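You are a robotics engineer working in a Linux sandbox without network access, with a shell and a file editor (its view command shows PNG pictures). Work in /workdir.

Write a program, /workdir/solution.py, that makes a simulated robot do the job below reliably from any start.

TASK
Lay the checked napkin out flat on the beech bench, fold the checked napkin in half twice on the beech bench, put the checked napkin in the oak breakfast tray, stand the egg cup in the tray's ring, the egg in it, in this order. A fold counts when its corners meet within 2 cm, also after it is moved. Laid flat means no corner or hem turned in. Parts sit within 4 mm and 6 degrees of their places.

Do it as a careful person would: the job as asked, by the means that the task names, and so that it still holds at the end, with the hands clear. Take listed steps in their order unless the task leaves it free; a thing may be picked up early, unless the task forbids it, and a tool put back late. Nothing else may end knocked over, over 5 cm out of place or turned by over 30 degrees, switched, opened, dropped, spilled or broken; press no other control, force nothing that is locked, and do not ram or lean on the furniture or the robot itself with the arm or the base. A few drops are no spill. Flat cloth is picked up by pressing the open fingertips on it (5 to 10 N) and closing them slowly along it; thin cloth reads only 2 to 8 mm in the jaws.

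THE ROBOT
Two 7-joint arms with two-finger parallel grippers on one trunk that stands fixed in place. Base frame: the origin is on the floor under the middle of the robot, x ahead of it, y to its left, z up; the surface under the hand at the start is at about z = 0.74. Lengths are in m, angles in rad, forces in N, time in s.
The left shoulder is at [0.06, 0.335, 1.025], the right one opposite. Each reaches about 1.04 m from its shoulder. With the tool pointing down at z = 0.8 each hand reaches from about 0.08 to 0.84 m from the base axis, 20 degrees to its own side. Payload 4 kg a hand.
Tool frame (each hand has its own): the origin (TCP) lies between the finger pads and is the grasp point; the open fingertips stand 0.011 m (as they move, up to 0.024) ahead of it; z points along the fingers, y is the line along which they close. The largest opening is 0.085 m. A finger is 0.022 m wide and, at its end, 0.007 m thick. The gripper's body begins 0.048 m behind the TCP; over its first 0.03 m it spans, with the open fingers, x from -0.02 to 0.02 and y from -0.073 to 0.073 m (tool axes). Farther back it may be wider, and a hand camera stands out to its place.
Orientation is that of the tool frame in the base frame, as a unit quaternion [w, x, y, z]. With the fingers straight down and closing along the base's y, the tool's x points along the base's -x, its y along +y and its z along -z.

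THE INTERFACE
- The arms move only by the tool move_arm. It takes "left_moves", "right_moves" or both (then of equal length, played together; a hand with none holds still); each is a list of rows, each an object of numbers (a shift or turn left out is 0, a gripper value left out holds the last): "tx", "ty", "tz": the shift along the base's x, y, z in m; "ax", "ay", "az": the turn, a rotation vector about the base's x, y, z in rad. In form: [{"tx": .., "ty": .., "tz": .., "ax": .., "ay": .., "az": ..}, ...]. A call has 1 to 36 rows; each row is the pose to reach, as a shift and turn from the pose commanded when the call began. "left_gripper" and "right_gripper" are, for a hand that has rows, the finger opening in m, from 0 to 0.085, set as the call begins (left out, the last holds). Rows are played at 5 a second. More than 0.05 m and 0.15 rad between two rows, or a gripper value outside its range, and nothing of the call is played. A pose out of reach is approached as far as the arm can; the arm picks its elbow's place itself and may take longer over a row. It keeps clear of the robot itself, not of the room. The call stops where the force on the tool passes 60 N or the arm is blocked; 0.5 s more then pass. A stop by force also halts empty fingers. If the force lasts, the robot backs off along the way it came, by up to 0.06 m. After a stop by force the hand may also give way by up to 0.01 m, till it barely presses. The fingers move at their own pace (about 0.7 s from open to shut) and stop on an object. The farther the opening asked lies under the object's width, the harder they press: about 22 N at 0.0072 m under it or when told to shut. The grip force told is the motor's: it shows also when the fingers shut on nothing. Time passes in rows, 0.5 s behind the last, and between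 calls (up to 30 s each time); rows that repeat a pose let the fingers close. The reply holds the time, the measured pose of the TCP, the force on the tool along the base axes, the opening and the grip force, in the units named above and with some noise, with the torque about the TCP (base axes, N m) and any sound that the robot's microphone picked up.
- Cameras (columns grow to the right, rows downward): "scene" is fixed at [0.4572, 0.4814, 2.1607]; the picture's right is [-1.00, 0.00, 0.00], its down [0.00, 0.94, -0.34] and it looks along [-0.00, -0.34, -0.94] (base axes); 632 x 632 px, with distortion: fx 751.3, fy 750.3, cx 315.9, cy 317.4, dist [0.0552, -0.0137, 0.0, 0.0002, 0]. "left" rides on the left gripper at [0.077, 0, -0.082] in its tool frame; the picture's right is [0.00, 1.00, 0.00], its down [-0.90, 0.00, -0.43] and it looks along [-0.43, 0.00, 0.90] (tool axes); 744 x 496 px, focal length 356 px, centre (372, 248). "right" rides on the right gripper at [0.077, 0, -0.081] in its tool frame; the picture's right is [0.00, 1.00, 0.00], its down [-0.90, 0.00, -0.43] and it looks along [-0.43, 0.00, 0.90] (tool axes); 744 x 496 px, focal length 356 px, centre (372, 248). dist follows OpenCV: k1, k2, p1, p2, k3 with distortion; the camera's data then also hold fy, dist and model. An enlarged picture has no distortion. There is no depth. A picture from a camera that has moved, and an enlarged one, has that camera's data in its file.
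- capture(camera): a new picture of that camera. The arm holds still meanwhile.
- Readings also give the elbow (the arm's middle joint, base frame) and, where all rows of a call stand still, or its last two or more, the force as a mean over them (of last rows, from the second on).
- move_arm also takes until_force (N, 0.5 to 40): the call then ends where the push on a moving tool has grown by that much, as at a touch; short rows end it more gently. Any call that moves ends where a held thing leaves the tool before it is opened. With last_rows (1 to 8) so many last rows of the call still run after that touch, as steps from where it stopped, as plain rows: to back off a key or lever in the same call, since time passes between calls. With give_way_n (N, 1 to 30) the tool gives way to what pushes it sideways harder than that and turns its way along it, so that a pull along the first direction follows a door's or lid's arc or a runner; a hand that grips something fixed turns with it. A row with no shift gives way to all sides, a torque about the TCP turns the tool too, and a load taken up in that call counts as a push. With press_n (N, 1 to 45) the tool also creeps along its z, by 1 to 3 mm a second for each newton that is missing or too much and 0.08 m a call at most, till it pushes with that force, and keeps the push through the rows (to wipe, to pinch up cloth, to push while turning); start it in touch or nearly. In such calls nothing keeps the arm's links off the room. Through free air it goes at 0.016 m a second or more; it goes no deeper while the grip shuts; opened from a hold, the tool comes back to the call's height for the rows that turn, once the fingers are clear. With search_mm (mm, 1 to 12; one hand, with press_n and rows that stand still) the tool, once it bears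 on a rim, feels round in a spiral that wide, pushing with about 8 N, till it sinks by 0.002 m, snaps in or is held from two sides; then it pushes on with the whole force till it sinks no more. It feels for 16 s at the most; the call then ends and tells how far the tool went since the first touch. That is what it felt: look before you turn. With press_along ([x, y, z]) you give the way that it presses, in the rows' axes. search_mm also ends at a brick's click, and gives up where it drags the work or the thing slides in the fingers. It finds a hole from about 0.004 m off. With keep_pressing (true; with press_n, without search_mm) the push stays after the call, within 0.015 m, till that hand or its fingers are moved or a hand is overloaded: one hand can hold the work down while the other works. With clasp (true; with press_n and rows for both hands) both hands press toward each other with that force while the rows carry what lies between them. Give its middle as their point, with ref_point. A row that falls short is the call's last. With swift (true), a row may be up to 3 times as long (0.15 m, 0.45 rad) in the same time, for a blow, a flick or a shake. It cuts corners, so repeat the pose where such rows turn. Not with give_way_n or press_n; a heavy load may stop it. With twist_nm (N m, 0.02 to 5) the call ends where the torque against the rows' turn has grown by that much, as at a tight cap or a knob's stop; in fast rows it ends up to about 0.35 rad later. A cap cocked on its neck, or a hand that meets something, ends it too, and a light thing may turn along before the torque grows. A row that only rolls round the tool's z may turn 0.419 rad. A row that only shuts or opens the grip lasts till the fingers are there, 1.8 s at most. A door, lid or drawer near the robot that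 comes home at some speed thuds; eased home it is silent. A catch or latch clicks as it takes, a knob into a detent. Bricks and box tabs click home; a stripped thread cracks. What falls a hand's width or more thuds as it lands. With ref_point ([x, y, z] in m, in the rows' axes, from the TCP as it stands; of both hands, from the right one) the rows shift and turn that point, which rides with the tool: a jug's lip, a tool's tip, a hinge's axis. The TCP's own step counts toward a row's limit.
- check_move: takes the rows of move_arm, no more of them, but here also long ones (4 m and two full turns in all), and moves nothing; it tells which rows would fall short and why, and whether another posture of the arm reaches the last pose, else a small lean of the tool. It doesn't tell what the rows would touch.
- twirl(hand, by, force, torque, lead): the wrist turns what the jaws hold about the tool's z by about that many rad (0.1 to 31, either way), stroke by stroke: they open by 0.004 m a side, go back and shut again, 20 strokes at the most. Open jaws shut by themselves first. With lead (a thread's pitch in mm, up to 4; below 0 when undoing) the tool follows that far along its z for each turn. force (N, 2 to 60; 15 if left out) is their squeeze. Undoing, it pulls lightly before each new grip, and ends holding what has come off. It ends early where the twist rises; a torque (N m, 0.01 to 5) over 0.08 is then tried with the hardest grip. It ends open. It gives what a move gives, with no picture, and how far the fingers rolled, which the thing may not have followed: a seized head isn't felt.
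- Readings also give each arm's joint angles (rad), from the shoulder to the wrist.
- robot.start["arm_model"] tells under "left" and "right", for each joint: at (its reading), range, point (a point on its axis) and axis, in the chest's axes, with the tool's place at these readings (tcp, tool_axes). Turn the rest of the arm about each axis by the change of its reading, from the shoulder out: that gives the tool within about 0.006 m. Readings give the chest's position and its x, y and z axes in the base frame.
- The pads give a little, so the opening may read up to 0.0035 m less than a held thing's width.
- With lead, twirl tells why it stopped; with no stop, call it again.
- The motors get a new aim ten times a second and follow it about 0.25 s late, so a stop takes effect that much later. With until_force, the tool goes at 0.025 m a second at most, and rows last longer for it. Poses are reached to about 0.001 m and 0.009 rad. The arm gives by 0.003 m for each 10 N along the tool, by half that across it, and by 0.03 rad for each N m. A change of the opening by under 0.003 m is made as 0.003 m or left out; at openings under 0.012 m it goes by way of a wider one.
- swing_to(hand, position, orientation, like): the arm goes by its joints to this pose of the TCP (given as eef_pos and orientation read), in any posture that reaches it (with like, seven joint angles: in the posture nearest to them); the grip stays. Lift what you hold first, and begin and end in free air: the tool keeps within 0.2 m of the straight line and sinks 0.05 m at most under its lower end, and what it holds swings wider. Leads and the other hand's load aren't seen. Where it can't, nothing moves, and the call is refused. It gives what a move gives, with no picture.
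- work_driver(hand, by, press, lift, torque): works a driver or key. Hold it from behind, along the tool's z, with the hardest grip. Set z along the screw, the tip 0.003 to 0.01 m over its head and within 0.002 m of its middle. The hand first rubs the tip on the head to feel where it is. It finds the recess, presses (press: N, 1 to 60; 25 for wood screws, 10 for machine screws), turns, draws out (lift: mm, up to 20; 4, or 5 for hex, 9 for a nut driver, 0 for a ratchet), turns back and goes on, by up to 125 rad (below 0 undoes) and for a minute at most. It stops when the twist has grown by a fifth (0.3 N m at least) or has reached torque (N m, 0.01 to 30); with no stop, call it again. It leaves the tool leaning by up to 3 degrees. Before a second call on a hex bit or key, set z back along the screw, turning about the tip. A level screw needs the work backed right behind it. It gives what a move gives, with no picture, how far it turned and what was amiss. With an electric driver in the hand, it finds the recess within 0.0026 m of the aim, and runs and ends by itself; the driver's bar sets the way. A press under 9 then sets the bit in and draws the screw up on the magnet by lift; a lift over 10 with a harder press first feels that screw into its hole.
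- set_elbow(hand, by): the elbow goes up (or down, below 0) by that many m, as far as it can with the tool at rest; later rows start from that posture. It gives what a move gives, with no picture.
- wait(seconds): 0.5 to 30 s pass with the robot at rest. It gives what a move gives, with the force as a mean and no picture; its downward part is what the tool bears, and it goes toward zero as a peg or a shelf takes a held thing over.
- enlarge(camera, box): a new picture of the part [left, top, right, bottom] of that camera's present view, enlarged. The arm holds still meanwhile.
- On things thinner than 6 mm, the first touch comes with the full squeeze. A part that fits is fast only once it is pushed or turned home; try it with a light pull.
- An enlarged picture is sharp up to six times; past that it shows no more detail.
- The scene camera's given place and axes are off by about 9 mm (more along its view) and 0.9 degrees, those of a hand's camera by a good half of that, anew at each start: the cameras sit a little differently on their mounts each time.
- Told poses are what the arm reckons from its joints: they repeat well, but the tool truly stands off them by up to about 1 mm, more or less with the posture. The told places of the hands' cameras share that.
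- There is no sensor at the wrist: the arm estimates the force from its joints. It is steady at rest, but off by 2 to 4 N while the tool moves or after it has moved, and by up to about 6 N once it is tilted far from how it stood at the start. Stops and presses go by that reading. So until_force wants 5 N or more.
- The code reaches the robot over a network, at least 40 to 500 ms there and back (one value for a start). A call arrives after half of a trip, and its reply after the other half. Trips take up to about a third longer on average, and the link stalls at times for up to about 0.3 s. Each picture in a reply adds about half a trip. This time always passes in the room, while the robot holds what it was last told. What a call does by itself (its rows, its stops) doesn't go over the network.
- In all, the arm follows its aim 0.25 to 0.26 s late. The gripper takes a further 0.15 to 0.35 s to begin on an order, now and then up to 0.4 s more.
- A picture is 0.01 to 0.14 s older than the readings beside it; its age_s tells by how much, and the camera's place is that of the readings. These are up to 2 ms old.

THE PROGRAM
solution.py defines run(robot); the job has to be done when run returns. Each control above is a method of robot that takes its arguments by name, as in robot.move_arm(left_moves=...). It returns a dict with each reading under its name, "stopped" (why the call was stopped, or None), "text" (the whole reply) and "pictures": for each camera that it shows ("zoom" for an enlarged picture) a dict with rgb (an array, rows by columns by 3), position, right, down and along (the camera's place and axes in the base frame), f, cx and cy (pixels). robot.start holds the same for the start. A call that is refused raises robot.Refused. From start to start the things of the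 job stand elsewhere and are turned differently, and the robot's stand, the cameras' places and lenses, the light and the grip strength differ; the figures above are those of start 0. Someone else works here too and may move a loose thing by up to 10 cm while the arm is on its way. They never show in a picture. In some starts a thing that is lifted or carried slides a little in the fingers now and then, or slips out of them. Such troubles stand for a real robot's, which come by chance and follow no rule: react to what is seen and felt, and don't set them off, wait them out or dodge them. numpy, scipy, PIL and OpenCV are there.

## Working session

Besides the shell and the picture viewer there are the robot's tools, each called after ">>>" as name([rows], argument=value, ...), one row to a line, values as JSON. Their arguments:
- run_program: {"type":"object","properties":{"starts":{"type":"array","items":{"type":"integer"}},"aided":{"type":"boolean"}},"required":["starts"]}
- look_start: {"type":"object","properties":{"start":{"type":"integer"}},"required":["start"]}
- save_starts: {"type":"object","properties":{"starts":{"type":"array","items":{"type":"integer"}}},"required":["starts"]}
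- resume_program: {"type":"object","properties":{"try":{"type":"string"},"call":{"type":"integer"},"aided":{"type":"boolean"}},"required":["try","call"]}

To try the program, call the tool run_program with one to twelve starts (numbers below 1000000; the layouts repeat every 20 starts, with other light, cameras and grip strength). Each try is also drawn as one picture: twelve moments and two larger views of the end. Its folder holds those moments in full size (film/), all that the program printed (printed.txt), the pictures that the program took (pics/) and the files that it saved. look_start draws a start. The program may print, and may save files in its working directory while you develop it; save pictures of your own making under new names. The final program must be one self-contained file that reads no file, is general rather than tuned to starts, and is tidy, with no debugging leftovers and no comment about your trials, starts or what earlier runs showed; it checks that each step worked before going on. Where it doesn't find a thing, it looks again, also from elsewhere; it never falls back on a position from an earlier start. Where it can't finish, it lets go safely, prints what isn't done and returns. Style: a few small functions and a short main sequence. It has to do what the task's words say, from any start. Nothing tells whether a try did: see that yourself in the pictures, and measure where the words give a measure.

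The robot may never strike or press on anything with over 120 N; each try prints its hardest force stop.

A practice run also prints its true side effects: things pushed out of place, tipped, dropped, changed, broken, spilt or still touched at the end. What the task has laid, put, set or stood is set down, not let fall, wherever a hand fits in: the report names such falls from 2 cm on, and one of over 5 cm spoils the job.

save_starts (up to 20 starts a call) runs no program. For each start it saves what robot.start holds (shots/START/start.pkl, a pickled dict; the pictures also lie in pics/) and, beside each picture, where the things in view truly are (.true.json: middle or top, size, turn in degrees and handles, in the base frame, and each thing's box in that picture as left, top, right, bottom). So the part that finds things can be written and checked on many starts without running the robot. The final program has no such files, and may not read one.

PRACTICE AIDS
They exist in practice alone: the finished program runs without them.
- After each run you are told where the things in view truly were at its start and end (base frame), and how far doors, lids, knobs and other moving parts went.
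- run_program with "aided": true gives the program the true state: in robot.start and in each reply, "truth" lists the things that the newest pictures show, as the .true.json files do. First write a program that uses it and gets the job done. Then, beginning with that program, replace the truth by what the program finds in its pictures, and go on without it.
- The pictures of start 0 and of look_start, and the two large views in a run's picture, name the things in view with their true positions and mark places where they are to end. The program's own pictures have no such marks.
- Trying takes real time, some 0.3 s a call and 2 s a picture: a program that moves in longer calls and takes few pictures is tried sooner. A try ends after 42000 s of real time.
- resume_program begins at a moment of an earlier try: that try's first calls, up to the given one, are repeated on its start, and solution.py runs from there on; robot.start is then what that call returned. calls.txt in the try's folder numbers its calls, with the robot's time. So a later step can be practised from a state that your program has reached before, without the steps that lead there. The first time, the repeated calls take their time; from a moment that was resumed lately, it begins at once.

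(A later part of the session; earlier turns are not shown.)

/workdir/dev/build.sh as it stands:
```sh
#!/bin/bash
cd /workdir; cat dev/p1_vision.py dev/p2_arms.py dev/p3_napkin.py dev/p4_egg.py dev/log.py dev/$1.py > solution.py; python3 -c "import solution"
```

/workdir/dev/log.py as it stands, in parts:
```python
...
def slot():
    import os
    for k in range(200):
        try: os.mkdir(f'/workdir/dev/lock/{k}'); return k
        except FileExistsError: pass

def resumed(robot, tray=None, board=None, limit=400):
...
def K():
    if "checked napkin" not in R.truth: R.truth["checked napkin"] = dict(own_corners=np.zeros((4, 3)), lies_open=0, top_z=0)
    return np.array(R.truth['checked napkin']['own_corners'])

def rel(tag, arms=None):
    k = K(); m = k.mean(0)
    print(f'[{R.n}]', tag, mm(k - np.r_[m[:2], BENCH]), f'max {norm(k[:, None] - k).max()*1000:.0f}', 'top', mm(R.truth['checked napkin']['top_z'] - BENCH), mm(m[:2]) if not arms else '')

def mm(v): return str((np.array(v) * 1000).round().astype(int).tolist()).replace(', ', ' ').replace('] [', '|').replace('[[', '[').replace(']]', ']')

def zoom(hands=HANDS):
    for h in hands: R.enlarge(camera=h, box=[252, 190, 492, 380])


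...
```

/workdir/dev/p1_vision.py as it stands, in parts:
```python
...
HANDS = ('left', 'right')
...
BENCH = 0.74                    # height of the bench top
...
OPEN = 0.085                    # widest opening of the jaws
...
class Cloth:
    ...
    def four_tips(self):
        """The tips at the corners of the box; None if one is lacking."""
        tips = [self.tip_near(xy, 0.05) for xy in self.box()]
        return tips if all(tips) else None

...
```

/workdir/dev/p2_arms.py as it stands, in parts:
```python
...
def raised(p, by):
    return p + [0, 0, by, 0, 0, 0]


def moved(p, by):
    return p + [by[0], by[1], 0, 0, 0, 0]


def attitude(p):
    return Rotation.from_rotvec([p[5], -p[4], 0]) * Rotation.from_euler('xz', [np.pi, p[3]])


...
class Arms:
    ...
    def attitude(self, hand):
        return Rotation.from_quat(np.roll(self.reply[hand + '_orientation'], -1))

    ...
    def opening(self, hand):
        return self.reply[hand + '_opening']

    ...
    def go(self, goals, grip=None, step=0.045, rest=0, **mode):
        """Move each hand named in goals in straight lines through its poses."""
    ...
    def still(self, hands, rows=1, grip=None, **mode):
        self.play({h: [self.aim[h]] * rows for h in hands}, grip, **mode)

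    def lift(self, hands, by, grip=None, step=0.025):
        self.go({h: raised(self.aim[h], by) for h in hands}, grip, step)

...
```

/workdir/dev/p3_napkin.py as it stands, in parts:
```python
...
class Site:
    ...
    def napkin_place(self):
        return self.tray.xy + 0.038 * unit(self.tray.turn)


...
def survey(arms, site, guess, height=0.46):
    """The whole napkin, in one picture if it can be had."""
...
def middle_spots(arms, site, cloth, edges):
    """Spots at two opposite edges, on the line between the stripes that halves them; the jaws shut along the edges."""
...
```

```bash
cd /workdir; cat dev/p3_napkin.py
```

```text
# ---------------------------------------------------------------- the bench

def locate(arms, name, size, step, guess, hand):
    """Find the tray or the board, looking from other places where the first picture doesn't show it well."""
    seen = Frame(np.array(guess), 0.0, 0.0)
    for shift in ((0, 0), None, (0, 0.2), (0, -0.2), (0.2, 0), (0, 0.45), (0, -0.45)):
        xy = seen.xy if shift is None else np.add(guess, shift)
        seen = find_rectangle(arms.look_at(xy, 0.44, hand), size, xy, 0.42, step)
        if seen.match > 0.6:
            return seen
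    raise Trouble(f'the {name} is not in sight')


class Site:
    """The tray, the board, and the free place between them where the napkin is spread."""

    def __init__(self, arms):
        self.tray = locate(arms, 'tray', TRAY, 0.07, (0.45, 0.36), 'left')
        self.board = locate(arms, 'egg board', BOARD, -0.05, (0.42, -0.26), 'right')
        tray, board = rectangle(TRAY, self.tray), rectangle(BOARD, self.board)
        self.y = (tray[:, 1].min() - RIM + board[:, 1].max()) / 2
        self.near = max(0.32, tray[:, 0].min() - 0.01)
        self.middle = np.array([self.near + NAPKIN / 2, self.y])
        self.past_board = board[:, 0].max()

    def room(self, xy):
        """The least distance from a point to the tray and the board."""
        return -max(depth_in(TRAY + 2 * RIM, self.tray, xy), depth_in(BOARD, self.board, xy))

    def napkin_place(self):
        return self.tray.xy + 0.038 * unit(self.tray.turn)


# ---------------------------------------------------------------- handling cloth

# Ways of laying down what two hands hold: distance still to go, height, and lean of the fingers along the way.
TRIANGLE = [(0.34, 0.356, 0), (0.32, 0.296, 0), (0.05, 0.036, 0), (0, 0.012, 0)]
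CURTAIN = np.array([(0.43, 0.39, -0.75), (0.425, 0.36, -0.75), (0.35, 0.315, -0.6), (0.09, 0.065, -0.1), (0.02, 0.02, 0)])
HALVES = np.array([(0.27, 0.215, 0), (0.27, 0.176, 0), (0.18, 0.141, -0.1), (0.085, 0.086, -0.2), (0.005, 0.016, -0.4), (0, 0.006, -0.4)])
SHORT = np.array([(0.205, 0.225, 0), (0.205, 0.176, 0), (0.155, 0.143, -0.1), (0.075, 0.078, -0.2), (0.005, 0.016, -0.4), (0, 0.006, -0.4)])


def survey(arms, site, guess, height=0.46):
    """The whole napkin, in one picture if it can be had."""
    cloth = None
    for xy in (guess, None, site.middle, site.middle + (0.15, -0.35), site.tray.xy):
        if xy is None and cloth is None:
            continue
        pic = arms.look_at(cloth.centre if xy is None else xy, height)
        wide = see_napkin(pic, site.middle, 0.7, 0.003)
        cloth = wide and see_napkin(pic, wide.centre, 0.36)
        if cloth and (cloth.whole or xy is None):
            return cloth
        height = 0.48
    if cloth is None:
        raise Trouble('the napkin is not in sight')
    return cloth


def spot(hand, xy, heading, period=2 * np.pi):
    """A pose just over the cloth, with both fingertips equally high."""
    heading = easy(hand, xy, heading, period)
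    return leaned(hand, pose(xy, 0.004, heading), unit(heading))


def can_pinch(site, hand, p):
    tips = p[:2] + np.outer([-0.027, 0.027], left_of(unit(p[3])))
    return reaches(hand, p) and norm(p[4:]) < 0.5 and min(map(site.room, tips)) > 0.018


def close_look(arms, spots):
    """Bring the open hands over their spots; gives the napkin as each of them sees it from there."""
    arms.travel({h: raised(spots[h], 0.11) if h in spots else arms.aim[h] for h in HANDS})
    views = {h: see_napkin(arms.look(h), p[:2], 0.13) for h, p in spots.items()}
    if not all(views.values()):
        raise Trouble('the napkin is not where it was')
    return views


def shut(arms, hands, opening, toward=None):
    """Shut the jaws slowly while they press on the cloth.

    With `toward` (a direction for each hand), the finger on that side stays where it is and the other comes to it.
    """
    arms.still(hands, 4, press_n=9)
    for share in (2 / 3, 1 / 3, 0):
        arms.play({h: [moved(arms.aim[h], s * opening * toward[h]) for s in (1 / 12, 1 / 6)] if toward else [arms.aim[h]] for h in hands},
                  share * opening, press_n=9)


def pinch(arms, spots, opening, rise=0.03):
    """Gather the cloth between the fingertips and lift it a little."""
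    arms.travel({h: raised(p, 0.03) for h, p in spots.items()}, opening)
    arms.go(spots)
    shut(arms, spots, opening)
    arms.lift(spots, rise, 0.0, 0.015)
    if not all(map(arms.holds, spots)):
        raise Trouble('a pinch took no cloth')


def unpinch(arms, opening, outward):
    """Open the jaws while they press, which draws the gathered cloth flat again, each hand going its way outward."""
    arms.still(HANDS, 4, press_n=6)
    for share in (1 / 2, 1):
        arms.play({h: [moved(arms.aim[h], s * opening * outward[h]) for s in (0, 1 / 8, 1 / 4)] for h in HANDS}, share * opening, press_n=6)
    arms.lift(HANDS, 0.05)


def drape(arms, end, way, path, span=None):
    """Lift what both hands hold, turn it across `way`, and lay it down so that the held edge comes to `end`."""
    start = dict(arms.aim)
    line, middle = start['left'][:2] - start['right'][:2], (start['left'][:2] + start['right'][:2]) / 2
    turn = wrap(bearing(left_of(way)) - bearing(line), 0, np.pi)
    top, (_, peak, tilt) = end - path[0][0] * way, path[0]
    rising = [(0, 0.3), (0, 0.9), (0.1, 1)] if span is None else [(0.1, 0.37), (0.4, 0.66), (0.7, 0.85)]
    steps = [(middle + s * (top - middle), up * peak, s * tilt, s) for s, up in rising]
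    steps += [(end - ahead * way, height, lean, 1) for ahead, height, lean in path]

    def poses(hand):
        splay = start[hand][4:] @ along(line) if norm(line) < 0.22 else 0
        for xy, height, lean, share in steps:
            across = unit(bearing(line) + share * turn)
            half = (norm(line) + share * ((span or norm(line)) - norm(line))) / 2
            yield pose(xy + SIDE[hand] * half * across, height, start[hand][3] + share * turn, lean * way + splay * across)
    arms.go({h: list(poses(h))[:4] for h in HANDS}, step=0.04, rest=3)
    if V.get('hang'): R.enlarge(camera='scene', box=[230, 150, 430, 350]); rel('hangs', arms)
    if not all(map(arms.holds, HANDS)):
        raise Trouble('the napkin slipped')
    arms.go({h: list(poses(h))[4:] for h in HANDS}, step=0.03)


def release(arms, hands):
    arms.still(hands, 1, 0.04)
    arms.lift(hands, 0.05)


def set_down(arms, site):
    """Bring whatever the hands still hold of the napkin down to the free place, and let go."""
    holding = [h for h in HANDS if arms.holds(h)]
    idle = [h for h in HANDS if h not in holding]
    if idle:
        arms.lift(idle, 0.05, OPEN)
        arms.travel({h: parked(h) for h in idle})
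    if holding and max(arms.aim[h][2] for h in holding) < BENCH + 0.045:
        arms.go({h: pose(arms.aim[h], 0.012, arms.aim[h][3], arms.aim[h][4:]) for h in holding})
    elif holding:
        shift = site.middle - np.mean([arms.aim[h][:2] for h in holding], 0)
        arms.go({h: [raised(arms.aim[h], 0.06), pose(arms.aim[h][:2] + shift, arms.aim[h][2] - BENCH + 0.06, arms.aim[h][3]),
                     pose(arms.aim[h][:2] + shift + (0.1, 0), 0.03, arms.aim[h][3])] for h in holding})
    if holding:
        release(arms, holding)


# ---------------------------------------------------------------- spreading the napkin

def corner_spot(tip):
    inward = along(tip.back + tip.ahead)
    return spot('right', tip.xy + 0.037 * inward, bearing(inward), np.pi), bearing(-inward)


def open_out(arms, site, cloth):
    """Hang the napkin by a corner, draw it out on the bench, take it near its tail too, and lay it out as a triangle."""
    tips = [t for t in cloth.tips if can_pinch(site, 'right', corner_spot(t)[0])]
    if not tips:
        return fetch(arms, site, cloth)
    p, outward = corner_spot(max(tips, key=lambda t: cloth.promise(t) - 6 * norm(t.xy - (site.near, site.y))))
    arms.travel({'left': parked('left'), 'right': raised(p, 0.11)})
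    pinch(arms, {'right': p}, 0.045)
    heading = min((-np.pi / 2, np.pi / 2), key=lambda a: abs(wrap(a + np.pi / 2 - p[3] + outward)))
    x, y = site.past_board + 0.145, min(site.y + 0.115, 0.1)
    arms.go({'right': [raised(p, 0.16), pose((x, y), 0.5, heading, (0.4, 0.45))]}, rest=2)
    arms.go({'right': [pose((x, y - 0.06), 0.43, heading, (0.3, 0.35)), pose((x + 0.02, y - 0.5), 0.06, heading)]}, step=0.04)
    pinch(arms, {'left': tail_spot(arms, (x - 0.03, y - 0.08))}, 0.05)
    span = norm(arms.aim['left'][:2] - arms.aim['right'][:2]) - 0.005
    drape(arms, np.array([site.near + 0.355, site.y - 0.115]), unit(0), TRIANGLE, span)
    release(arms, HANDS)


def tail_spot(arms, near):
    """A spot on the far edge of the drawn-out napkin, a hand's width from its tail."""
    arms.travel({'left': above(near, 0.32)})
    view = see_napkin(arms.look('left'), near, 0.25)
    if view is None or not arms.holds('right'):
        raise Trouble('the napkin slipped')
    i = np.argmax(norm(view.edge - arms.aim['right'][:2])) - 105
    edge = view.piece(i - 20, i + 21)
    way = along(edge[-1] - edge[0])
    return spot('left', edge.mean(0) + 0.003 * left_of(way), bearing(way), np.pi)


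def fetch(arms, site, cloth):
    """Draw the napkin by its body to the free place, where its corners can be had."""
    inside = cloth.top.xy(np.argwhere(shrink(cloth.mask, 15))[::200])
    options = [(h, spot(h, xy, 0, np.pi)) for h in HANDS for xy in inside]
    options = [(h, p) for h, p in options if can_pinch(site, h, p) or reaches(h, p) and depth_in(TRAY, site.tray, p[:2]) > 0.06]
    if not options:
        raise Trouble('the napkin is out of reach')
    hand, p = max(options, key=lambda o: site.room(o[1][:2]) - 2 * norm(o[1][:2] - cloth.centre) - norm(o[1][4:]))
    arms.travel({h: raised(p, 0.11) if h == hand else parked(h) for h in HANDS})
    arms.go({hand: raised(p, 0.04)}, 0.06)
    arms.go({hand: p}, until_force=8)
    pinch(arms, {hand: arms.aim[hand]}, 0.06)
    arms.lift([hand], 0.25, step=0.045)
    set_down(arms, site)


Hold = namedtuple('Hold', 'spots way shift full merit')


V = dict(pinch='across', end='press', side=0.01, tilt=0.02, force=14, shift=0.024, splay=0.45, lean=0.4, high=0.01)
NIP = 0.032                     # opening of the jaws for the pinch at a corner


def hem_holds(site, cloth):
    """The ways in which both hands can take a hem near its ends."""
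    for hem in cloth.hems():
        length = norm(hem.ends[1] - hem.ends[0])
        a, b, turn = {'across': (0.013, 0.028, 0), 'diag': (0.0215, 0.0215, np.pi / 4), 'along': (0.028, 0.013, np.pi / 2)}[V['pinch']]
        places = [(xy + a * sense * way + b * left_of(way), bearing(sense * way) - sense * turn + np.pi * (length < 0.27), left_of(way))
                  for xy, way, sense in zip(hem.ends, hem.ways, (hem.sense, -hem.sense))]
        for side in (1, -1):
            (left, _, inward), (right, _, _) = places[::side]
            line = left - right
            spots = {h: spot(h, xy, heading, 2 * np.pi if turn < 1 else np.pi) for h, (xy, heading, _) in zip(HANDS, places[::side])}
            if line[1] > 0.01 and all(can_pinch(site, h, p) for h, p in spots.items()):
                full = length > 0.335
                yield Hold(spots, np.sign(inward @ left_of(line)), side * max(0, NAPKIN - length) / 2, full,
                           hem.clean + 2 * full + 10 * min(length, 0.36) + line[1])


def hang_flat(arms, site, hold):
    """Lift the napkin by a hem and lay it down like a curtain, the same face up."""
    pinch(arms, hold.spots, NIP)
    span = norm(hold.spots['left'][:2] - hold.spots['right'][:2]) - {'across': 0.003, 'diag': 0.024, 'along': 0.032}[V['pinch']]
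    way = np.array([hold.way, 0])
    drape(arms, site.middle + (NAPKIN / 2 - 0.03) * way + (0, hold.shift), way, CURTAIN * [1, 1, hold.way < 0], span)
    jaws = {h: left_of(unit(arms.aim[h][3])) for h in HANDS}
    outward = {h: jaws[h] * np.sign(jaws[h] @ (way + (0, SIDE[h]))) for h in HANDS}
    ends = {h: pose(arms.aim[h][:2] + 0.02 * way, 0.003, arms.aim[h][3]) for h in HANDS}
    if V['end'] == 'press':
        arms.go({h: [raised(moved(p, 0.012 * way), 0.012), moved(p, 0.012 * (way - outward[h]))] for h, p in ends.items()}, step=0.015)
        unpinch(arms, NIP + 0.008, outward)
    else:
        arms.go({h: p + np.r_[0, 0, 0.007, 0, 0.6 * outward[h]] for h, p in ends.items()})
        arms.still(HANDS, 1, 0.014)
        arms.go({h: raised(moved(arms.aim[h], -0.03 * outward[h]), 0.035) for h in HANDS}, step=0.015)


def smoothing_strokes(site, cloth):
    """For a napkin that lies nearly flat: strokes that bring its two worst corners to where they belong.

    Each first goes inward, which rolls out a hem that is turned under, and then outward, which draws the cloth flat.
    """
    tips = cloth.four_tips()
    if not tips or cloth.area < 0.85 * NAPKIN ** 2:
        return None
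    a, b, c, d = max((tips, tips[2:] + tips[:2]), key=lambda t: t[2].match + t[3].match + 20 * norm(t[2].xy - t[3].xy))
    if min(c.match, d.match) < 0.55 or norm(c.xy - d.xy) < 0.965 * NAPKIN:
        return None
    way = along(d.xy - c.xy)
    strokes = {}
    for hand, (tip, mate, sideways) in zip(HANDS, sorted([(a, d, -way), (b, c, way)], key=lambda t: -t[0].xy[1])):
        inward = np.array([sideways, -left_of(way)])
        corner = mate.xy + NAPKIN * left_of(way)
        lack = inward @ (tip.xy - corner)
        start = tip.xy + (0.008, 0.008) @ inward
        turn = start + np.clip(2.4 * (lack - 0.003), 0, 0.055) @ inward
        end = corner + (0.005, 0.005) @ inward
        strokes[hand] = [spot(hand, xy, bearing(way), np.pi) for xy in (start, turn, end)]
        if norm(lack) > 0.075 or min(site.room(start), site.room(end)) < 0.014:
            return None
    return strokes


def smooth(arms, strokes):
    arms.travel({h: raised(s[0], 0.03) for h, s in strokes.items()}, 0.0)
    arms.go({h: s[0] for h, s in strokes.items()})
    arms.still(strokes, 3, press_n=4)
    arms.go({h: [moved(arms.aim[h], p - s[0]) for p in (s[1], s[1], s[2])] for h, s in strokes.items()}, step=0.012, press_n=4)
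    arms.lift(strokes, 0.05)


def lies_flat(cloth):
    tips = cloth.four_tips()
    if not tips or min(t.match for t in tips) < 0.55:
        return False
    xy = np.array([t.xy for t in tips])
    return (abs(norm(xy - np.roll(xy, 1, 0)) / NAPKIN - 1).max() < 0.03 and abs(norm(xy[0] - xy[2]) - norm(xy[1] - xy[3])) < 0.014
            and min(cloth.hem_match(a, b) for a, b in zip(tips, tips[1:] + tips[:1])) > 0.3)


def spread(arms, site, cloth, steps):
    """One more step toward a flat napkin; `steps` names those before it, and this one is added."""
    strokes = smoothing_strokes(site, cloth)
    hold = max(hem_holds(site, cloth), key=lambda h: h.merit, default=None)
    hung = [step for step in steps if step != 'smooth']
    if strokes and steps[-2:] != ['smooth'] * 2:
        steps.append('smooth')
        smooth(arms, strokes)
    elif hold and (hold.full or hung[-2:] != ['part hem'] * 2) and (len(hung) < 5 or 'corner' in hung[-5:]):
        steps.append('hem' if hold.full else 'part hem')
        hang_flat(arms, site, hold)
    else:
        steps.append('corner')
        open_out(arms, site, cloth)


# ---------------------------------------------------------------- folding the napkin

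GATHER = 0.039                  # opening of the jaws for the pinch that starts a fold
INSET = 0.016                   # from an edge to the middle of a finger that pinches it


def edge_near(view, xy, inward):
    """The point of the outline that lies from xy along `inward`."""
    edge = view.edge[norm(view.edge - xy) < 0.032]
    if not len(edge):
        raise Trouble('an edge is not where it was')
    return xy + np.median((edge - xy) @ inward) * inward


def middle_spots(arms, site, cloth, edges):
    """Spots at two opposite edges, on the line between the stripes that halves them; the jaws shut along the edges."""
    spots, reds, ways = {}, {}, {h: along(b.xy - a.xy) for h, (a, b) in edges.items()}
    near = norm(edges['left'][0].xy - edges['right'][1].xy) < 0.25
    for hand, (a, b) in edges.items():
        way, middle = ways[hand], (a.xy + b.xy) / 2
        spots[hand] = spot(hand, middle + INSET * left_of(way), bearing(-left_of(way)), np.pi * (1 + near))
        reds[hand] = cloth.stripe_phase(middle, way) * way
        if not can_pinch(site, hand, spots[hand]):
            raise Trouble('the napkin lies out of reach')
    to_red = CHECK / 4 * np.sign((reds['left'] + reds['right']) @ way) * way
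    spots = {h: moved(p, reds[h] - to_red) + np.r_[0, 0, 0, 0, 0.06 * near * left_of(ways[h])] for h, p in spots.items()}
    for hand, view in close_look(arms, spots).items():
        way, inward = ways[hand], left_of(ways[hand])
        xy = edge_near(view, spots[hand][:2], inward)
        spots[hand][:2] = xy + view.stripe_phase(xy + to_red, way) * way + INSET * inward
    return spots


def fold_once(arms, site, cloth):
    """Lift the flat napkin by the middles of two hems and lay it down doubled, the fold at the far side."""
    near_left, near_right, far_right, far_left = cloth.four_tips()
    pinch(arms, middle_spots(arms, site, cloth, {'left': (far_left, near_left), 'right': (near_right, far_right)}), GATHER)
    drape(arms, np.array([site.napkin_place()[0] + NAPKIN / 4, site.y]), unit(0), HALVES)
    release(arms, HANDS)


PIN = 0.04                      # from an edge to the finger that pins the cloth while the other sweeps that edge in


def nip(arms, hand, edge, inward, heading, tilt, force=14, pin=PIN):
    """Take every layer at an edge: the inner finger pins the layers, the outer one sweeps their edge in."""
    opening = pin + 0.007
    p = pose(edge + (pin - opening / 2) * inward, 0.004, heading, tilt * inward)
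    arms.travel({hand: raised(p, 0.03)}, opening)
    arms.go({hand: p})
    arms.still([hand], 4, press_n=force)
    for share, shift in ((1, 0.05), (0.8, 0.1), (0.6, 0.1), (0.4, 0.1), (0.2, 0.1), (0, 0.05)):
        arms.play({hand: [moved(arms.aim[hand], shift * opening * inward)]}, share * opening, press_n=force)


def fold_again(arms, site, cloth):
    """Lift the doubled napkin by the middles of its fold and of its two hems, and lay it down doubled again."""
    near_left, near_right, far_right, far_left = cloth.four_tips()
    spots = middle_spots(arms, site, cloth, {'left': (far_right, far_left), 'right': (near_left, near_right)})
    fold, inward = spots['left'], along(spots['left'][:2] - spots['right'][:2])
    way = left_of(inward); K0 = K()
    arms.go({'left': raised(moved(fold, 0.03 * inward), 0.15)})
    nip(arms, 'right', spots['right'][:2] - INSET * inward - V['shift'] * way, inward, bearing(way), V['tilt'], V['force'])
    zoom(['right']); tell('nip', arms, K0)
    arms.go({'right': pose(arms.aim['right'], 0.012, bearing(way), V['splay'] * inward)}, 0.0, step=0.015)
    pinch(arms, {'left': fold}, GATHER, 0.008)
    arms.lift(HANDS, 0.022, step=0.015); zoom(); tell('up', arms, K0)
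    if not all(map(arms.holds, HANDS)):
        raise Trouble('a pinch took no cloth')
    drape(arms, np.array([site.napkin_place()[0] + 0.012, min(site.y + 0.12, 0.17)]), unit(np.pi / 2), HALVES * [1, 1, V['lean'] / 0.4] + [0, V['high'], 0] * (HALVES[:, :1] > 0.05))
    zoom(['right']); rel('down', arms)
    release(arms, HANDS)


def lies_folded(cloth, size, slack):
    """Whether the napkin fills a rectangle of this size, with at most `slack` sticking out."""
    box = cloth.box()
    sides = norm(box[[3, 1]] - box[0])
    excess = sides - size
    return cloth.whole and excess.max() < slack and excess.min() > -0.03 and cloth.area > 0.9 * sides.prod()
```

```bash
cd /workdir; cat dev/p4_egg.py; cat dev/log.py; cat dev/x14.py
```

```text
# ---------------------------------------------------------------- the egg cup and the egg

CLEAR = 0.072                   # height over the bench at which a carried thing's foot clears the egg
SEEN = 0.8                      # match from which a circle is believed
IN_CUP = TRAY_FLOOR + 0.02      # height of the egg's foot in the cup


def floor_at(site, xy):
    return BOARD[2] if depth_in(BOARD, site.board, xy) > -0.003 else TRAY_FLOOR if depth_in(TRAY, site.tray, xy) > 0 else BENCH


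def search(arms, site, thing, guess):
    """Roughly where a round thing stands; where it is not near the guess, the rest of the bench is looked over."""
    for xy in (guess, site.board.xy, site.middle, site.tray.xy, site.board.xy + (0.2, 0), site.board.xy + (0, -0.15)):
        seen = find_circle(arms.look_at(xy, 0.24), thing, xy, 0.2, floor_at(site, xy))
        if seen.match > SEEN:
            return seen.xy
    raise Trouble(f'the {thing.name} is not in sight')


def standing_back(p):
    """The pose from which the camera looks nearly straight down on what is under p."""
    return moved(p, -(0.055 + 0.04 * norm(p[4:])) * unit(p[3]))


def stance(hand, xy, lean):
    """A pose over xy with this lean, from which the hand can look and go down; None if it has none."""
    for heading in bearing(xy - shoulder(hand)[:2]) + SIDE[hand] * np.array([0, -0.5, 0.5, -1, 1, -1.5]):
        p = pose(xy, CLEAR + 0.028, heading, lean * unit(heading))
        if all(reaches(hand, q, 0.012) for q in (p, raised(p, -CLEAR), standing_back(p))):
            return p


def carrier(start, goal):
    """The hand that can carry a thing upright from start to goal with the least lean, and that lean."""
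    for lean in np.arange(0, 0.8, 0.03):
        for hand in HANDS:
            if all(stance(hand, xy, lean) is not None for xy in (start, goal)):
                return hand, lean
    raise Trouble('no hand reaches both places')


def sight(arms, hand, p, thing, floor):
    """Where a round thing near p stands, as seen from straight above."""
    for _ in range(3):
        arms.travel({hand: standing_back(p)}, None)
        seen = find_circle(arms.look(hand), thing, p[:2], 0.11, floor)
        if seen.match < SEEN:
            break
        if norm(seen.xy - p[:2]) < 0.015:
            return seen.xy
        p = np.r_[seen.xy, p[2:]]
    raise Trouble(f'the {thing.name} is not where it was')


def grasp(arms, site, hand, p, thing):
    """Take the thing near p and lift it; gives the height of the fingertips over its foot."""
    arms.travel({h: standing_back(p) if h == hand else parked(h) for h in HANDS})
    xy = sight(arms, hand, p, thing, floor_at(site, p[:2]))
    floor, hold, width = floor_at(site, xy), thing.hold + 0.011 * norm(p[4:]), 2 * thing.radius
    low = np.r_[xy, floor + hold, p[3:]]
    if not reaches(hand, low):
        raise Trouble(f'the {thing.name} was moved')
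    arms.go({hand: np.r_[xy, p[2:]]}, width + 0.021, rest=2)
    arms.go({hand: low}, until_force=9)
    seen = find_circle(arms.look(hand), thing, xy, 0.03, floor)
    if norm(arms.aim[hand][:3] - low[:3]) > 0.005 or seen.match < 0.4 or norm(seen.xy - xy) > 0.007:
        raise Trouble(f'the {thing.name} is not between the fingers')
    arms.go({hand: low}, width + 0.008)
    arms.still([hand], 3, width - 0.008)
    arms.go({hand: [raised(low, 0.02), raised(low, BENCH + CLEAR - floor)]}, step=0.02)
    if not arms.holds(hand):
        raise Trouble(f'the {thing.name} is not in the hand')
    return hold


def lower(arms, hand, xy, height):
    """Lower the held thing at xy until it is borne. Gives how far over that height the fingertips then stand."""
    low = np.r_[xy, height, arms.aim[hand][3:]]
    arms.go({hand: [np.r_[xy, arms.aim[hand][2:]], raised(low, 0.028)]}, step=0.02, rest=2)
    arms.go({hand: raised(low, -0.01)}, step=0.003, until_force=5)
    return arms.aim[hand][2] - height


def let_go(arms, hand):
    width = arms.opening(hand)
    for more in (0.004, 0.018):
        arms.still([hand], 2, min(OPEN, width + more))
    arms.lift([hand], 0.08)


def set_aside(arms, site):
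    """Bring the hands up, and stand what one of them holds at the free place. Gives that place, if one did."""
    arms.go({h: raised(p, max(0, BENCH + 0.1 - p[2])) for h, p in arms.aim.items()}, step=0.025)
    xy = site.middle - (0.08, 0)
    for hand in filter(arms.holds, HANDS):
        arms.travel({hand: np.r_[xy, arms.aim[hand][2:]]}, None)
        lower(arms, hand, xy, BENCH + 0.02)
        let_go(arms, hand)
        return xy


def stand_in(arms, site, thing, holder, goal, foot, known=None):
    """Stand the thing in its holder near goal. Gives where the hand let go of it.

    `known` is such a place for the holder itself; it is truer than sight as long as the two agree.
    """
    start = site.board.xy
    for _ in range(6):
        try:
            start = search(arms, site, thing, start)
            hand, lean = carrier(start, goal)
            hold = grasp(arms, site, hand, stance(hand, start, lean), thing)
            over = stance(hand, goal, lean)
            goal = sight(arms, hand, over, holder, TRAY_FLOOR)
            if not arms.holds(hand):
                raise Trouble(f'the {thing.name} slipped')
            xy = known if known is not None and norm(known - goal) < 0.004 else goal
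            if lower(arms, hand, xy, foot + hold) > thing.early:
                raise Trouble(f'the {thing.name} is borne too high')
            placed, start = arms.aim[hand][:2], goal
            let_go(arms, hand)
            if norm(sight(arms, hand, np.r_[goal, over[2:]], thing, foot) - goal) > 0.006:
                raise Trouble(f'the {thing.name} does not sit in the {holder.name}')
            return placed
        except Trouble as trouble:
            print(f'placing the {thing.name}:', trouble)
            aside = set_aside(arms, site)
            start = start if aside is None else aside
    raise Trouble(f'the {thing.name} would not go into the {holder.name}')


# ================= DEV
import time, json, pickle, traceback
class Logged:
    def __init__(s, robot, limit=400):
        s.r = robot; s.start = robot.start; s.Refused = robot.Refused; s.n = 0; s.t0 = time.time(); s.log = open('log.txt', 'w'); s.limit = limit; s.held = False
        s.truth = {t['name'] + ('' if 'centre' in t else ' top'): t for t in robot.start.get('truth') or []}; s.t = robot.start['time_s']; s.tb = s.t
    def __getattr__(s, name):
        def call(**k):
            if s.t - s.tb > s.limit: raise SystemError('time limit')
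            r = getattr(s.r, name)(**k); s.n += 1; s.t = r.get('time_s') or s.t
            extra = [l for l in r['text'].split('\n') if not l.startswith(('left_', 'right_', 'chest', 'time_s', 'left joints', 'right joints', 'stopped in'))]
            fr = [f.name for f in traceback.extract_stack()[:-1] if f.filename.endswith('solution.py') and f.name not in ('play', 'run', 'wrapped')]
            args = {a: (len(v) if isinstance(v, list) and a.endswith('moves') else v) for a, v in k.items()}
            s.log.write(f"[{s.n}] {'>'.join(fr[-3:])} t={s.t} real={time.time()-s.t0:.0f} {args} {(r.get('stopped') or '')[:90]} " + ' | '.join(f"{h[0]} {r[h+'_eef_pos']} F{r[h+'_contact_force']} o{r[h+'_opening']} g{r[h+'_grip_force']} q7 {r[h+'_joint angles'][6]}" for h in HANDS if h+'_eef_pos' in r) + str(extra if 'left_eef_pos' in r and extra else '') + '\n')
            if 'left_eef_pos' in r and (extra or r.get('stopped') and 'seat' not in fr): print(f'  [{s.n}]', fr[-3:], (r.get('stopped') or '')[:70], extra)
            held = any(r.get(h + '_grip_force', 0) > 8 and r[h + '_opening'] > 0.03 for h in HANDS)
            for t in r.get('truth') or []:
                key = t['name'] + ('' if 'centre' in t else ' top'); old = s.truth.get(key); s.truth[key] = t
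                if t['name'] == 'checked napkin': s.log.write(f"      NAPKIN {(np.array(t['own_corners'])*1000).round().astype(int).tolist()} {t['lies_open']} {t['top_z']}\n")
                elif old and 'centre' in t and norm(np.subtract(old['centre'], t['centre'])) > 0.003 and not s.held and not held: print(f'  [{s.n}] MOVED', key, old['centre'], t['centre'], t.get('tilt'))
            s.log.flush(); s.held = held if 'left_eef_pos' in r else s.held
            return r
        return call
    def nap(s, tag=''):
        t = s.truth.get('checked napkin')
        if not t: print(f'[{s.n}] t={s.t}', tag); return
        K = np.array(t['own_corners']); D = norm(K[:, None] - K)
        sides = (norm(K - np.roll(K, 1, 0)) * 1000).round().astype(int).tolist()
        print(f'[{s.n}] t={s.t}', tag, (K * 1000).round().astype(int).tolist(), 'sides', sides, f'max {D.max()*1000:.0f}', t['lies_open'], t['top_z'])

def traced(name, after=None):
    f = globals()[name]
    def wrapped(*a, **k):
        if not after: print('  >', name)
        out = f(*a, **k)
        if after: after(out)
        return out
    globals()[name] = wrapped

def describe(c):
    tips = c.four_tips(); s = f'seen {c.area/NAPKIN**2:.2f}'
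    if tips and c.area > 0.85 * NAPKIN ** 2:
        xy = np.array([t.xy for t in tips]); s += f' m{min(t.match for t in tips):.2f} {(norm(xy-np.roll(xy,-1,0))*1000).round().astype(int).tolist()} h{min(c.hem_match(a,b) for a,b in zip(tips,tips[1:]+tips[:1])):.2f}'
    t = R.truth.get('checked napkin')
    if t and t['lies_open'] > 0.85: k = K(); s += f" | {t['lies_open']} {(norm(k - np.roll(k, 1, 0)) * 1000).round().astype(int).tolist()} {t['top_z']}"
    print(f'[{R.n}] t={R.t:.0f}', s.replace(', ', ' '), end=' ')

def begin(robot, limit=400):
    global R, START
    import os
    R = Logged(robot, limit); START = int(os.getcwd().split('start')[-1]) if 'start' in os.getcwd() else 0
    traced('survey', describe)
    for n in ('fetch',): traced(n)
    return R

def slot():
    import os
    for k in range(200):
        try: os.mkdir(f'/workdir/dev/lock/{k}'); return k
        except FileExistsError: pass

def resumed(robot, tray=None, board=None, limit=400):
    begin(robot, limit)
    r = R.wait(seconds=0.5)
    R.start = dict(r, pictures={h: R.capture(camera=h)['pictures'][h] for h in HANDS})
    if tray is None:
        arms = Arms(R); site = Site(arms); print('site', [tuple(np.r_[f.xy, f.turn].round(3).tolist()) for f in (site.tray, site.board)]); return arms, site
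    site = Site.__new__(Site); it = iter([Frame(np.array(f[:2]), f[2], 1) for f in (tray, board)])
    globals()['locate'], keep = (lambda *a: next(it)), locate
    arms = Arms(R); site.__init__(arms); globals()['locate'] = keep
    return arms, site

def K():
    if "checked napkin" not in R.truth: R.truth["checked napkin"] = dict(own_corners=np.zeros((4, 3)), lies_open=0, top_z=0)
    return np.array(R.truth['checked napkin']['own_corners'])

def rel(tag, arms=None):
    k = K(); m = k.mean(0)
    print(f'[{R.n}]', tag, mm(k - np.r_[m[:2], BENCH]), f'max {norm(k[:, None] - k).max()*1000:.0f}', 'top', mm(R.truth['checked napkin']['top_z'] - BENCH), mm(m[:2]) if not arms else '')

def mm(v): return str((np.array(v) * 1000).round().astype(int).tolist()).replace(', ', ' ').replace('] [', '|').replace('[[', '[').replace(']]', ']')

def zoom(hands=HANDS):
    for h in hands: R.enlarge(camera=h, box=[252, 190, 492, 380])


def tell(tag, arms, K0):
    print(f'[{R.n}]', tag, mm(K() - K0), [arms.opening(h) for h in HANDS])

SITES = {100: ((0.5, 0.323, 0.007), (0.404, -0.342, 0)), 89: ((0.455, 0.277, 0.007), (0.342, -0.404, -0.04)), 114: ((0.398, 0.372, 0), (0.302, -0.287, -0.14))}
DEEP = np.array([(0.21, 0.18, 0), (0.21, 0.14, 0), (0.14, 0.112, -0.1), (0.065, 0.068, -0.3), (0.005, 0.018, -0.6), (0, 0.01, -0.6)])
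def run(robot):
    import os
    arms, site = resumed(robot, *SITES.get(int(os.getcwd().split('start')[-1]), ()))
    cloth = survey(arms, site, np.array([site.napkin_place()[0], site.y]), 0.36); rel('fold 1')
    nl, nr, fr, fl = cloth.four_tips(); K0 = K()
    spots = middle_spots(arms, site, cloth, {'left': (fr, fl), 'right': (nl, nr)})
    for openings in ((0.06, 0.042, 0.024), (0.08, 0.06, 0.04, 0.02, 0)):
        arms.go({h: raised(p, 0.012) for h, p in spots.items()}, openings[0], rest=2)
        zoom(['right']); tell('open', arms, K0)
        arms.go({h: raised(p, -0.013 * (openings[0] / OPEN) ** 3) for h, p in spots.items()})
        arms.still(HANDS, 4, press_n=9)
        for o in openings[1:]:
            arms.still(HANDS, 1, o, press_n=9)
            if o in (0.024, 0.04, 0): zoom(['right']); tell(f'to {o}', arms, K0)
    arms.lift(HANDS, 0.03, 0.0, step=0.015); zoom(); tell('up', arms, K0)
    V['hang'] = 1
    drape(arms, np.array([site.napkin_place()[0], min(site.y + 0.08, 0.13)]), unit(np.pi / 2), DEEP)
    zoom(['right']); rel('down', arms)
    arms.still(HANDS, 1, 0.03)
    arms.go({h: [raised(moved(arms.aim[h], (0, a)), b) for a, b in ((0.03, 0.006), (0.06, 0.03), (0.07, 0.08))] for h in HANDS}, step=0.02)
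    survey(arms, site, np.array([site.napkin_place()[0], site.y + 0.03]), 0.24); rel('fold 2')
```

```bash
cd /workdir; ls runs | tail -5; ls runs/082_start114 runs/082_start114/pics runs/083_start100/pics; cat runs/082_start114/printed.txt; cat runs/083_start100/printed.txt; cat dev/m.py
```

```text
079_start100
080_start114
081_start100
082_start114
083_start100
runs/082_start114:
calls.txt
film
film.png
log.txt
pics
printed.txt
solution.py

runs/082_start114/pics:
112_left.json
112_left.png
114_left.json
114_left.png
115_right.json
115_right.png
117_left.json
117_left.png
120_left.json
120_left.png
121_right.json
121_right.png
123_zoom.json
123_zoom.png
128_zoom.json
128_zoom.png
130_zoom.json
130_zoom.png
136_zoom.json
136_zoom.png
140_zoom.json
140_zoom.png
142_zoom.json
142_zoom.png
143_zoom.json
143_zoom.png
145_zoom.json
145_zoom.png
147_zoom.json
147_zoom.png
152_left.json
152_left.png

runs/083_start100/pics:
154_right.json
154_right.png
156_left.json
156_left.png
157_right.json
157_right.png
159_right.json
159_right.png
161_left.json
161_left.png
162_right.json
162_right.png
164_zoom.json
164_zoom.png
170_zoom.json
170_zoom.png
172_zoom.json
172_zoom.png
177_zoom.json
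177_zoom.png
181_zoom.json
181_zoom.png
183_zoom.json
183_zoom.png
184_zoom.json
184_zoom.png
186_zoom.json
186_zoom.png
188_zoom.json
188_zoom.png
193_right.json
193_right.png
[5] t=195 seen 0.50 [5] fold 1 [1 -186 1|-1 191 3|0 186 1|2 -191 1] max 382 top 6 [358 29]
[10] open [0 0 0|0 0 0|0 0 0|0 0 0] [0.06, 0.0605]
[15] to 0.024 [-4 23 0|2 -16 0|2 -15 1|0 18 0] [0.024, 0.0235]
[17] open [-2 19 3|-5 -21 0|-5 -19 0|2 15 0] [0.0808, 0.0795]
[22] to 0.04 [-3 40 0|-2 -39 0|-2 -37 1|1 34 0] [0.0408, 0.0405]
[25] to 0 [-3 61 1|6 -49 0|6 -45 1|5 49 0] [0.004, 0.0032]
[28] up [-11 68 1|-3 -55 0|-3 -51 1|-3 55 0] [0.0035, 0.0032]
[30] hangs [-8 -22 55|4 19 40|4 8 37|1 -7 36] max 45 top 225 
[32] down [-5 11 3|1 0 1|2 -4 1|3 -8 1] max 21 top 46 
[36] t=245 seen 0.26 [36] fold 2 [-6 11 5|1 1 1|2 -3 1|4 -8 1] max 21 top 20 [338 -24]
[5] t=264 seen 0.50 [5] fold 1 [1 -186 6|-1 187 2|-1 188 1|1 -188 2] max 376 top 7 [460 -27]
[10] open [0 0 0|0 0 0|0 0 0|0 0 0] [0.06, 0.0605]
[15] to 0.024 [0 19 0|0 -20 0|-1 -20 0|0 19 1] [0.0235, 0.0233]
[17] open [0 19 1|0 -20 1|-1 -20 0|0 19 1] [0.0799, 0.0804]
[22] to 0.04 [0 39 -1|4 -37 0|3 -36 0|0 38 0] [0.0401, 0.0401]
[25] to 0 [-5 69 -2|3 -58 0|4 -52 0|3 54 -1] [0.0041, 0.0041]
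[28] up [-12 75 1|-5 -70 0|-3 -62 0|-1 57 -1] [0.0036, 0.0036]
[30] hangs [-9 -11 56|-1 11 54|6 10 39|4 -11 38] max 30 top 224 
[32] down [-8 8 5|1 7 1|5 -4 1|3 -9 2] max 20 top 51 
[36] t=310 seen 0.26 [36] fold 2 [-8 7 6|1 7 1|5 -4 1|3 -9 2] max 20 top 19 [437 -74]
import sys
from PIL import Image, ImageDraw
out=sys.argv[1]; cols=int(sys.argv[2]); sc=float(sys.argv[3]); fs=sys.argv[4:]
ims=[Image.open(f).convert('RGB') for f in fs]
w=max(i.width for i in ims); h=max(i.height for i in ims)
W=Image.new('RGB',(w*cols,h*((len(ims)+cols-1)//cols)))
for k,(i,f) in enumerate(zip(ims,fs)):
    ImageDraw.Draw(i).text((4,2),'/'.join(f.split('/')[-3:]).replace('/pics',''),fill=(255,255,0),font_size=int(14/sc))
    W.paste(i,((k%cols)*w,(k//cols)*h))
W.resize((int(W.width*sc),int(W.height*sc)),Image.LANCZOS).save(out)
```

```bash
cd /workdir; p=runs/083_start100/pics; python3 dev/m.py /tmp/a.png 4 0.5 $p/164_zoom.png $p/170_zoom.png $p/172_zoom.png $p/177_zoom.png $p/181_zoom.png $p/183_zoom.png $p/184_zoom.png $p/186_zoom.png $p/188_zoom.png $p/193_right.png runs/082_start114/pics/145_zoom.png runs/082_start114/pics/152_left.png
```

```text
(no output)
```

View /tmp/a.png

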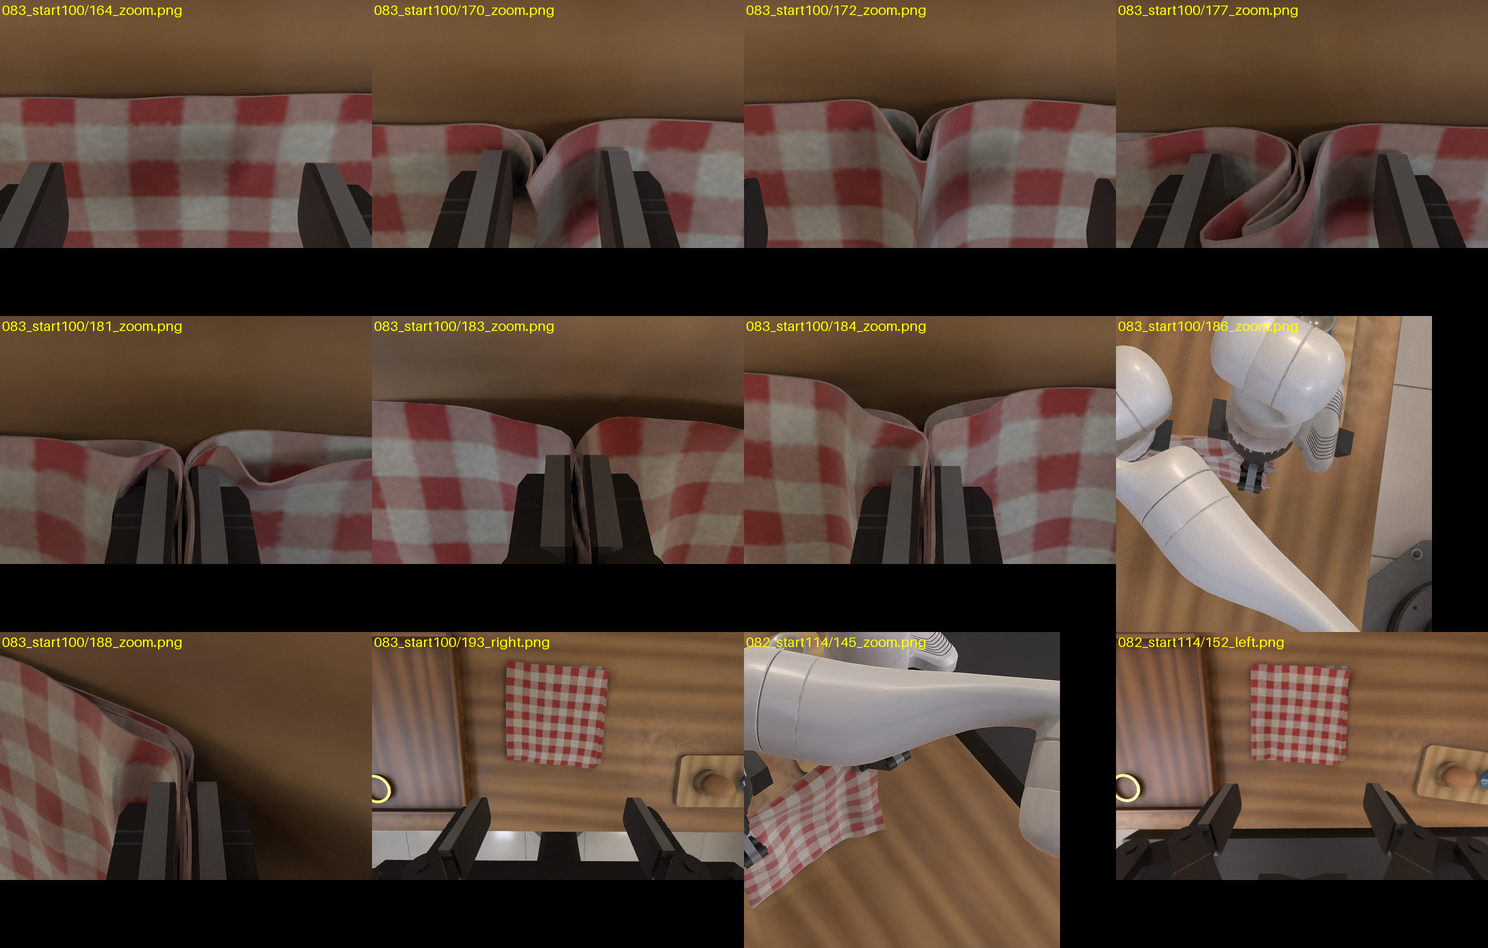

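```bash
cd /workdir; cat > dev/x15.py <<'EOF'

SITES = {100: ((0.5, 0.323, 0.007), (0.404, -0.342, 0)), 89: ((0.455, 0.277, 0.007), (0.342, -0.404, -0.04)), 114: ((0.398, 0.372, 0), (0.302, -0.287, -0.14))}
def gap(tag, arms, K0, hand='right'):
    zoom([hand]); k = K() - K0
    print(f'[{R.n}]', tag, 'U-L', mm([k[0] - k[3], k[1] - k[2]]), 'L', mm(k[[3, 2], 1]), 'top', mm(R.truth['checked napkin']['top_z'] - BENCH), [arms.opening(h) for h in HANDS])

def stroke(arms, spots, openings, force=9):
    arms.go({h: raised(p, 0.012) for h, p in spots.items()}, openings[0], rest=2)
    arms.go({h: p + np.r_[attitude(p).apply([0, 0, 0.013 * (openings[0] / OPEN) ** 3]), 0, 0, 0] for h, p in spots.items()})
    arms.still(spots, 4, press_n=force)
    for o in openings[1:]:
        arms.still(spots, 1, o, press_n=force)

def run(robot):
    import os
    n = slot(); print('variant', n)
    arms, site = resumed(robot, *SITES.get(int(os.getcwd().split('start')[-1]), ()))
    cloth = survey(arms, site, np.array([site.napkin_place()[0], site.y]), 0.36); rel('fold 1')
    nl, nr, fr, fl = cloth.four_tips(); K0 = K()
    spots = middle_spots(arms, site, cloth, {'left': (fr, fl), 'right': (nl, nr)})
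    force = 9
    if n == 0:
        for s in ((0.055, 0.04, 0.025), (0.075, 0.055, 0.037), (0.085, 0.065, 0.045, 0.03)): stroke(arms, spots, s); gap(s, arms, K0)
    if n == 1:
        force = 22
        for s in ((0.06, 0.042, 0.024), (0.08, 0.06, 0.045, 0.03)): stroke(arms, spots, s, force); gap(s, arms, K0)
    if n == 2:
        spots['right'] = spots['right'] + [0.004, 0, 0.005, 0, 0.45, 0]
        for s in ((0.055, 0.04, 0.025), (0.08, 0.055, 0.035), (0.085, 0.065, 0.045, 0.03)): stroke(arms, spots, s); gap(s, arms, K0)
    if n == 3:
        spots['right'] = moved(spots['right'], (-0.009, 0))
        for s in ((0.06, 0.042, 0.024), (0.08, 0.06, 0.045, 0.03)): stroke(arms, spots, s, force); gap(s, arms, K0)
    arms.still(HANDS, 1, 0.016, press_n=force); gap('16', arms, K0)
    for h in (HANDS if n % 2 == 0 else HANDS[::-1]):
        arms.still([h], 1, 0.0, press_n=force); gap('shut ' + h, arms, K0, h)
    arms.lift(HANDS, 0.03, 0.0, step=0.015); gap('up', arms, K0)
    arms.lift(HANDS, 0.12, 0.0); gap('hangs', arms, K0)
EOF
rm -rf dev/lock; mkdir dev/lock; dev/build.sh x15
```

```text
(no output)
```

>>> resume_program(try="079_start100", call=121, aided=true)

```text
start 100: the program ran to its end; ended at 304 s after 37 calls; force stops 0; side effects: napkin is still touched; picture: runs/084_start100/film.png
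truly, at the start (base frame, m): checked napkin middle [0.657, -0.38, 0.758], its own corners [[0.707, -0.352, 0.74], [0.75, -0.432, 0.742], [0.629, -0.442, 0.74], [0.566, -0.248, 0.741]], 27% lying open; beech bench top [0.685, 0.14, 0.74], turned -90.0 degrees; oak breakfast tray top [0.543, 0.32, 0.746], turned -90.0 degrees; egg cup middle [0.405, -0.386, 0.771], turned 0.0 degrees; boiled egg middle [0.405, -0.296, 0.777], turned 0.0 degrees; egg board middle [0.405, -0.341, 0.752], turned 0.0 degrees; oak breakfast tray middle [0.505, 0.32, 0.751], turned -90.0 degrees
truly, at the end (base frame, m): checked napkin middle [0.549, -0.022, 0.845], its own corners [[0.469, -0.026, 0.744], [0.457, -0.005, 0.781], [0.462, -0.009, 0.764], [0.467, -0.023, 0.745]], 4% lying open; beech bench top [0.685, 0.14, 0.74], turned -90.0 degrees; oak breakfast tray top [0.543, 0.32, 0.746], turned -90.0 degrees; boiled egg middle [0.405, -0.296, 0.777], turned 0.0 degrees; egg board middle [0.405, -0.341, 0.752], turned 0.0 degrees; oak breakfast tray middle [0.505, 0.32, 0.751], turned -90.0 degrees
variant 0
[5] t=264 seen 0.50 [5] fold 1 [1 -186 6|-1 187 2|-1 188 1|1 -188 2] max 376 top 7 [460 -27]
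[14] (0.055, 0.04, 0.025) U-L [0 0 0|1 0 1] L [17 -14] top 19 [0.0245, 0.0235]
[20] (0.075, 0.055, 0.037) U-L [-1 1 0|0 -1 1] L [35 -30] top 33 [0.0367, 0.0355]
[27] (0.085, 0.065, 0.045, 0.03) U-L [-1 2 -1|1 0 0] L [63 -56] top 33 [0.0293, 0.0293]
[29] 16 U-L [-3 5 -1|-1 -6 0] L [64 -59] top 35 [0.0156, 0.0156]
[31] shut left U-L [-3 4 -1|-1 -7 0] L [64 -59] top 36 [0.0067, 0.0156]
[33] shut right U-L [-2 4 0|-4 -12 0] L [56 -61] top 40 [0.0067, 0.0048]
[35] up U-L [-2 4 1|-3 -12 0] L [63 -72] top 65 [0.0067, 0.0043]
[37] hangs U-L [1 -5 -5|-5 6 17] L [197 -164] top 186 [0.0067, 0.0043]
```

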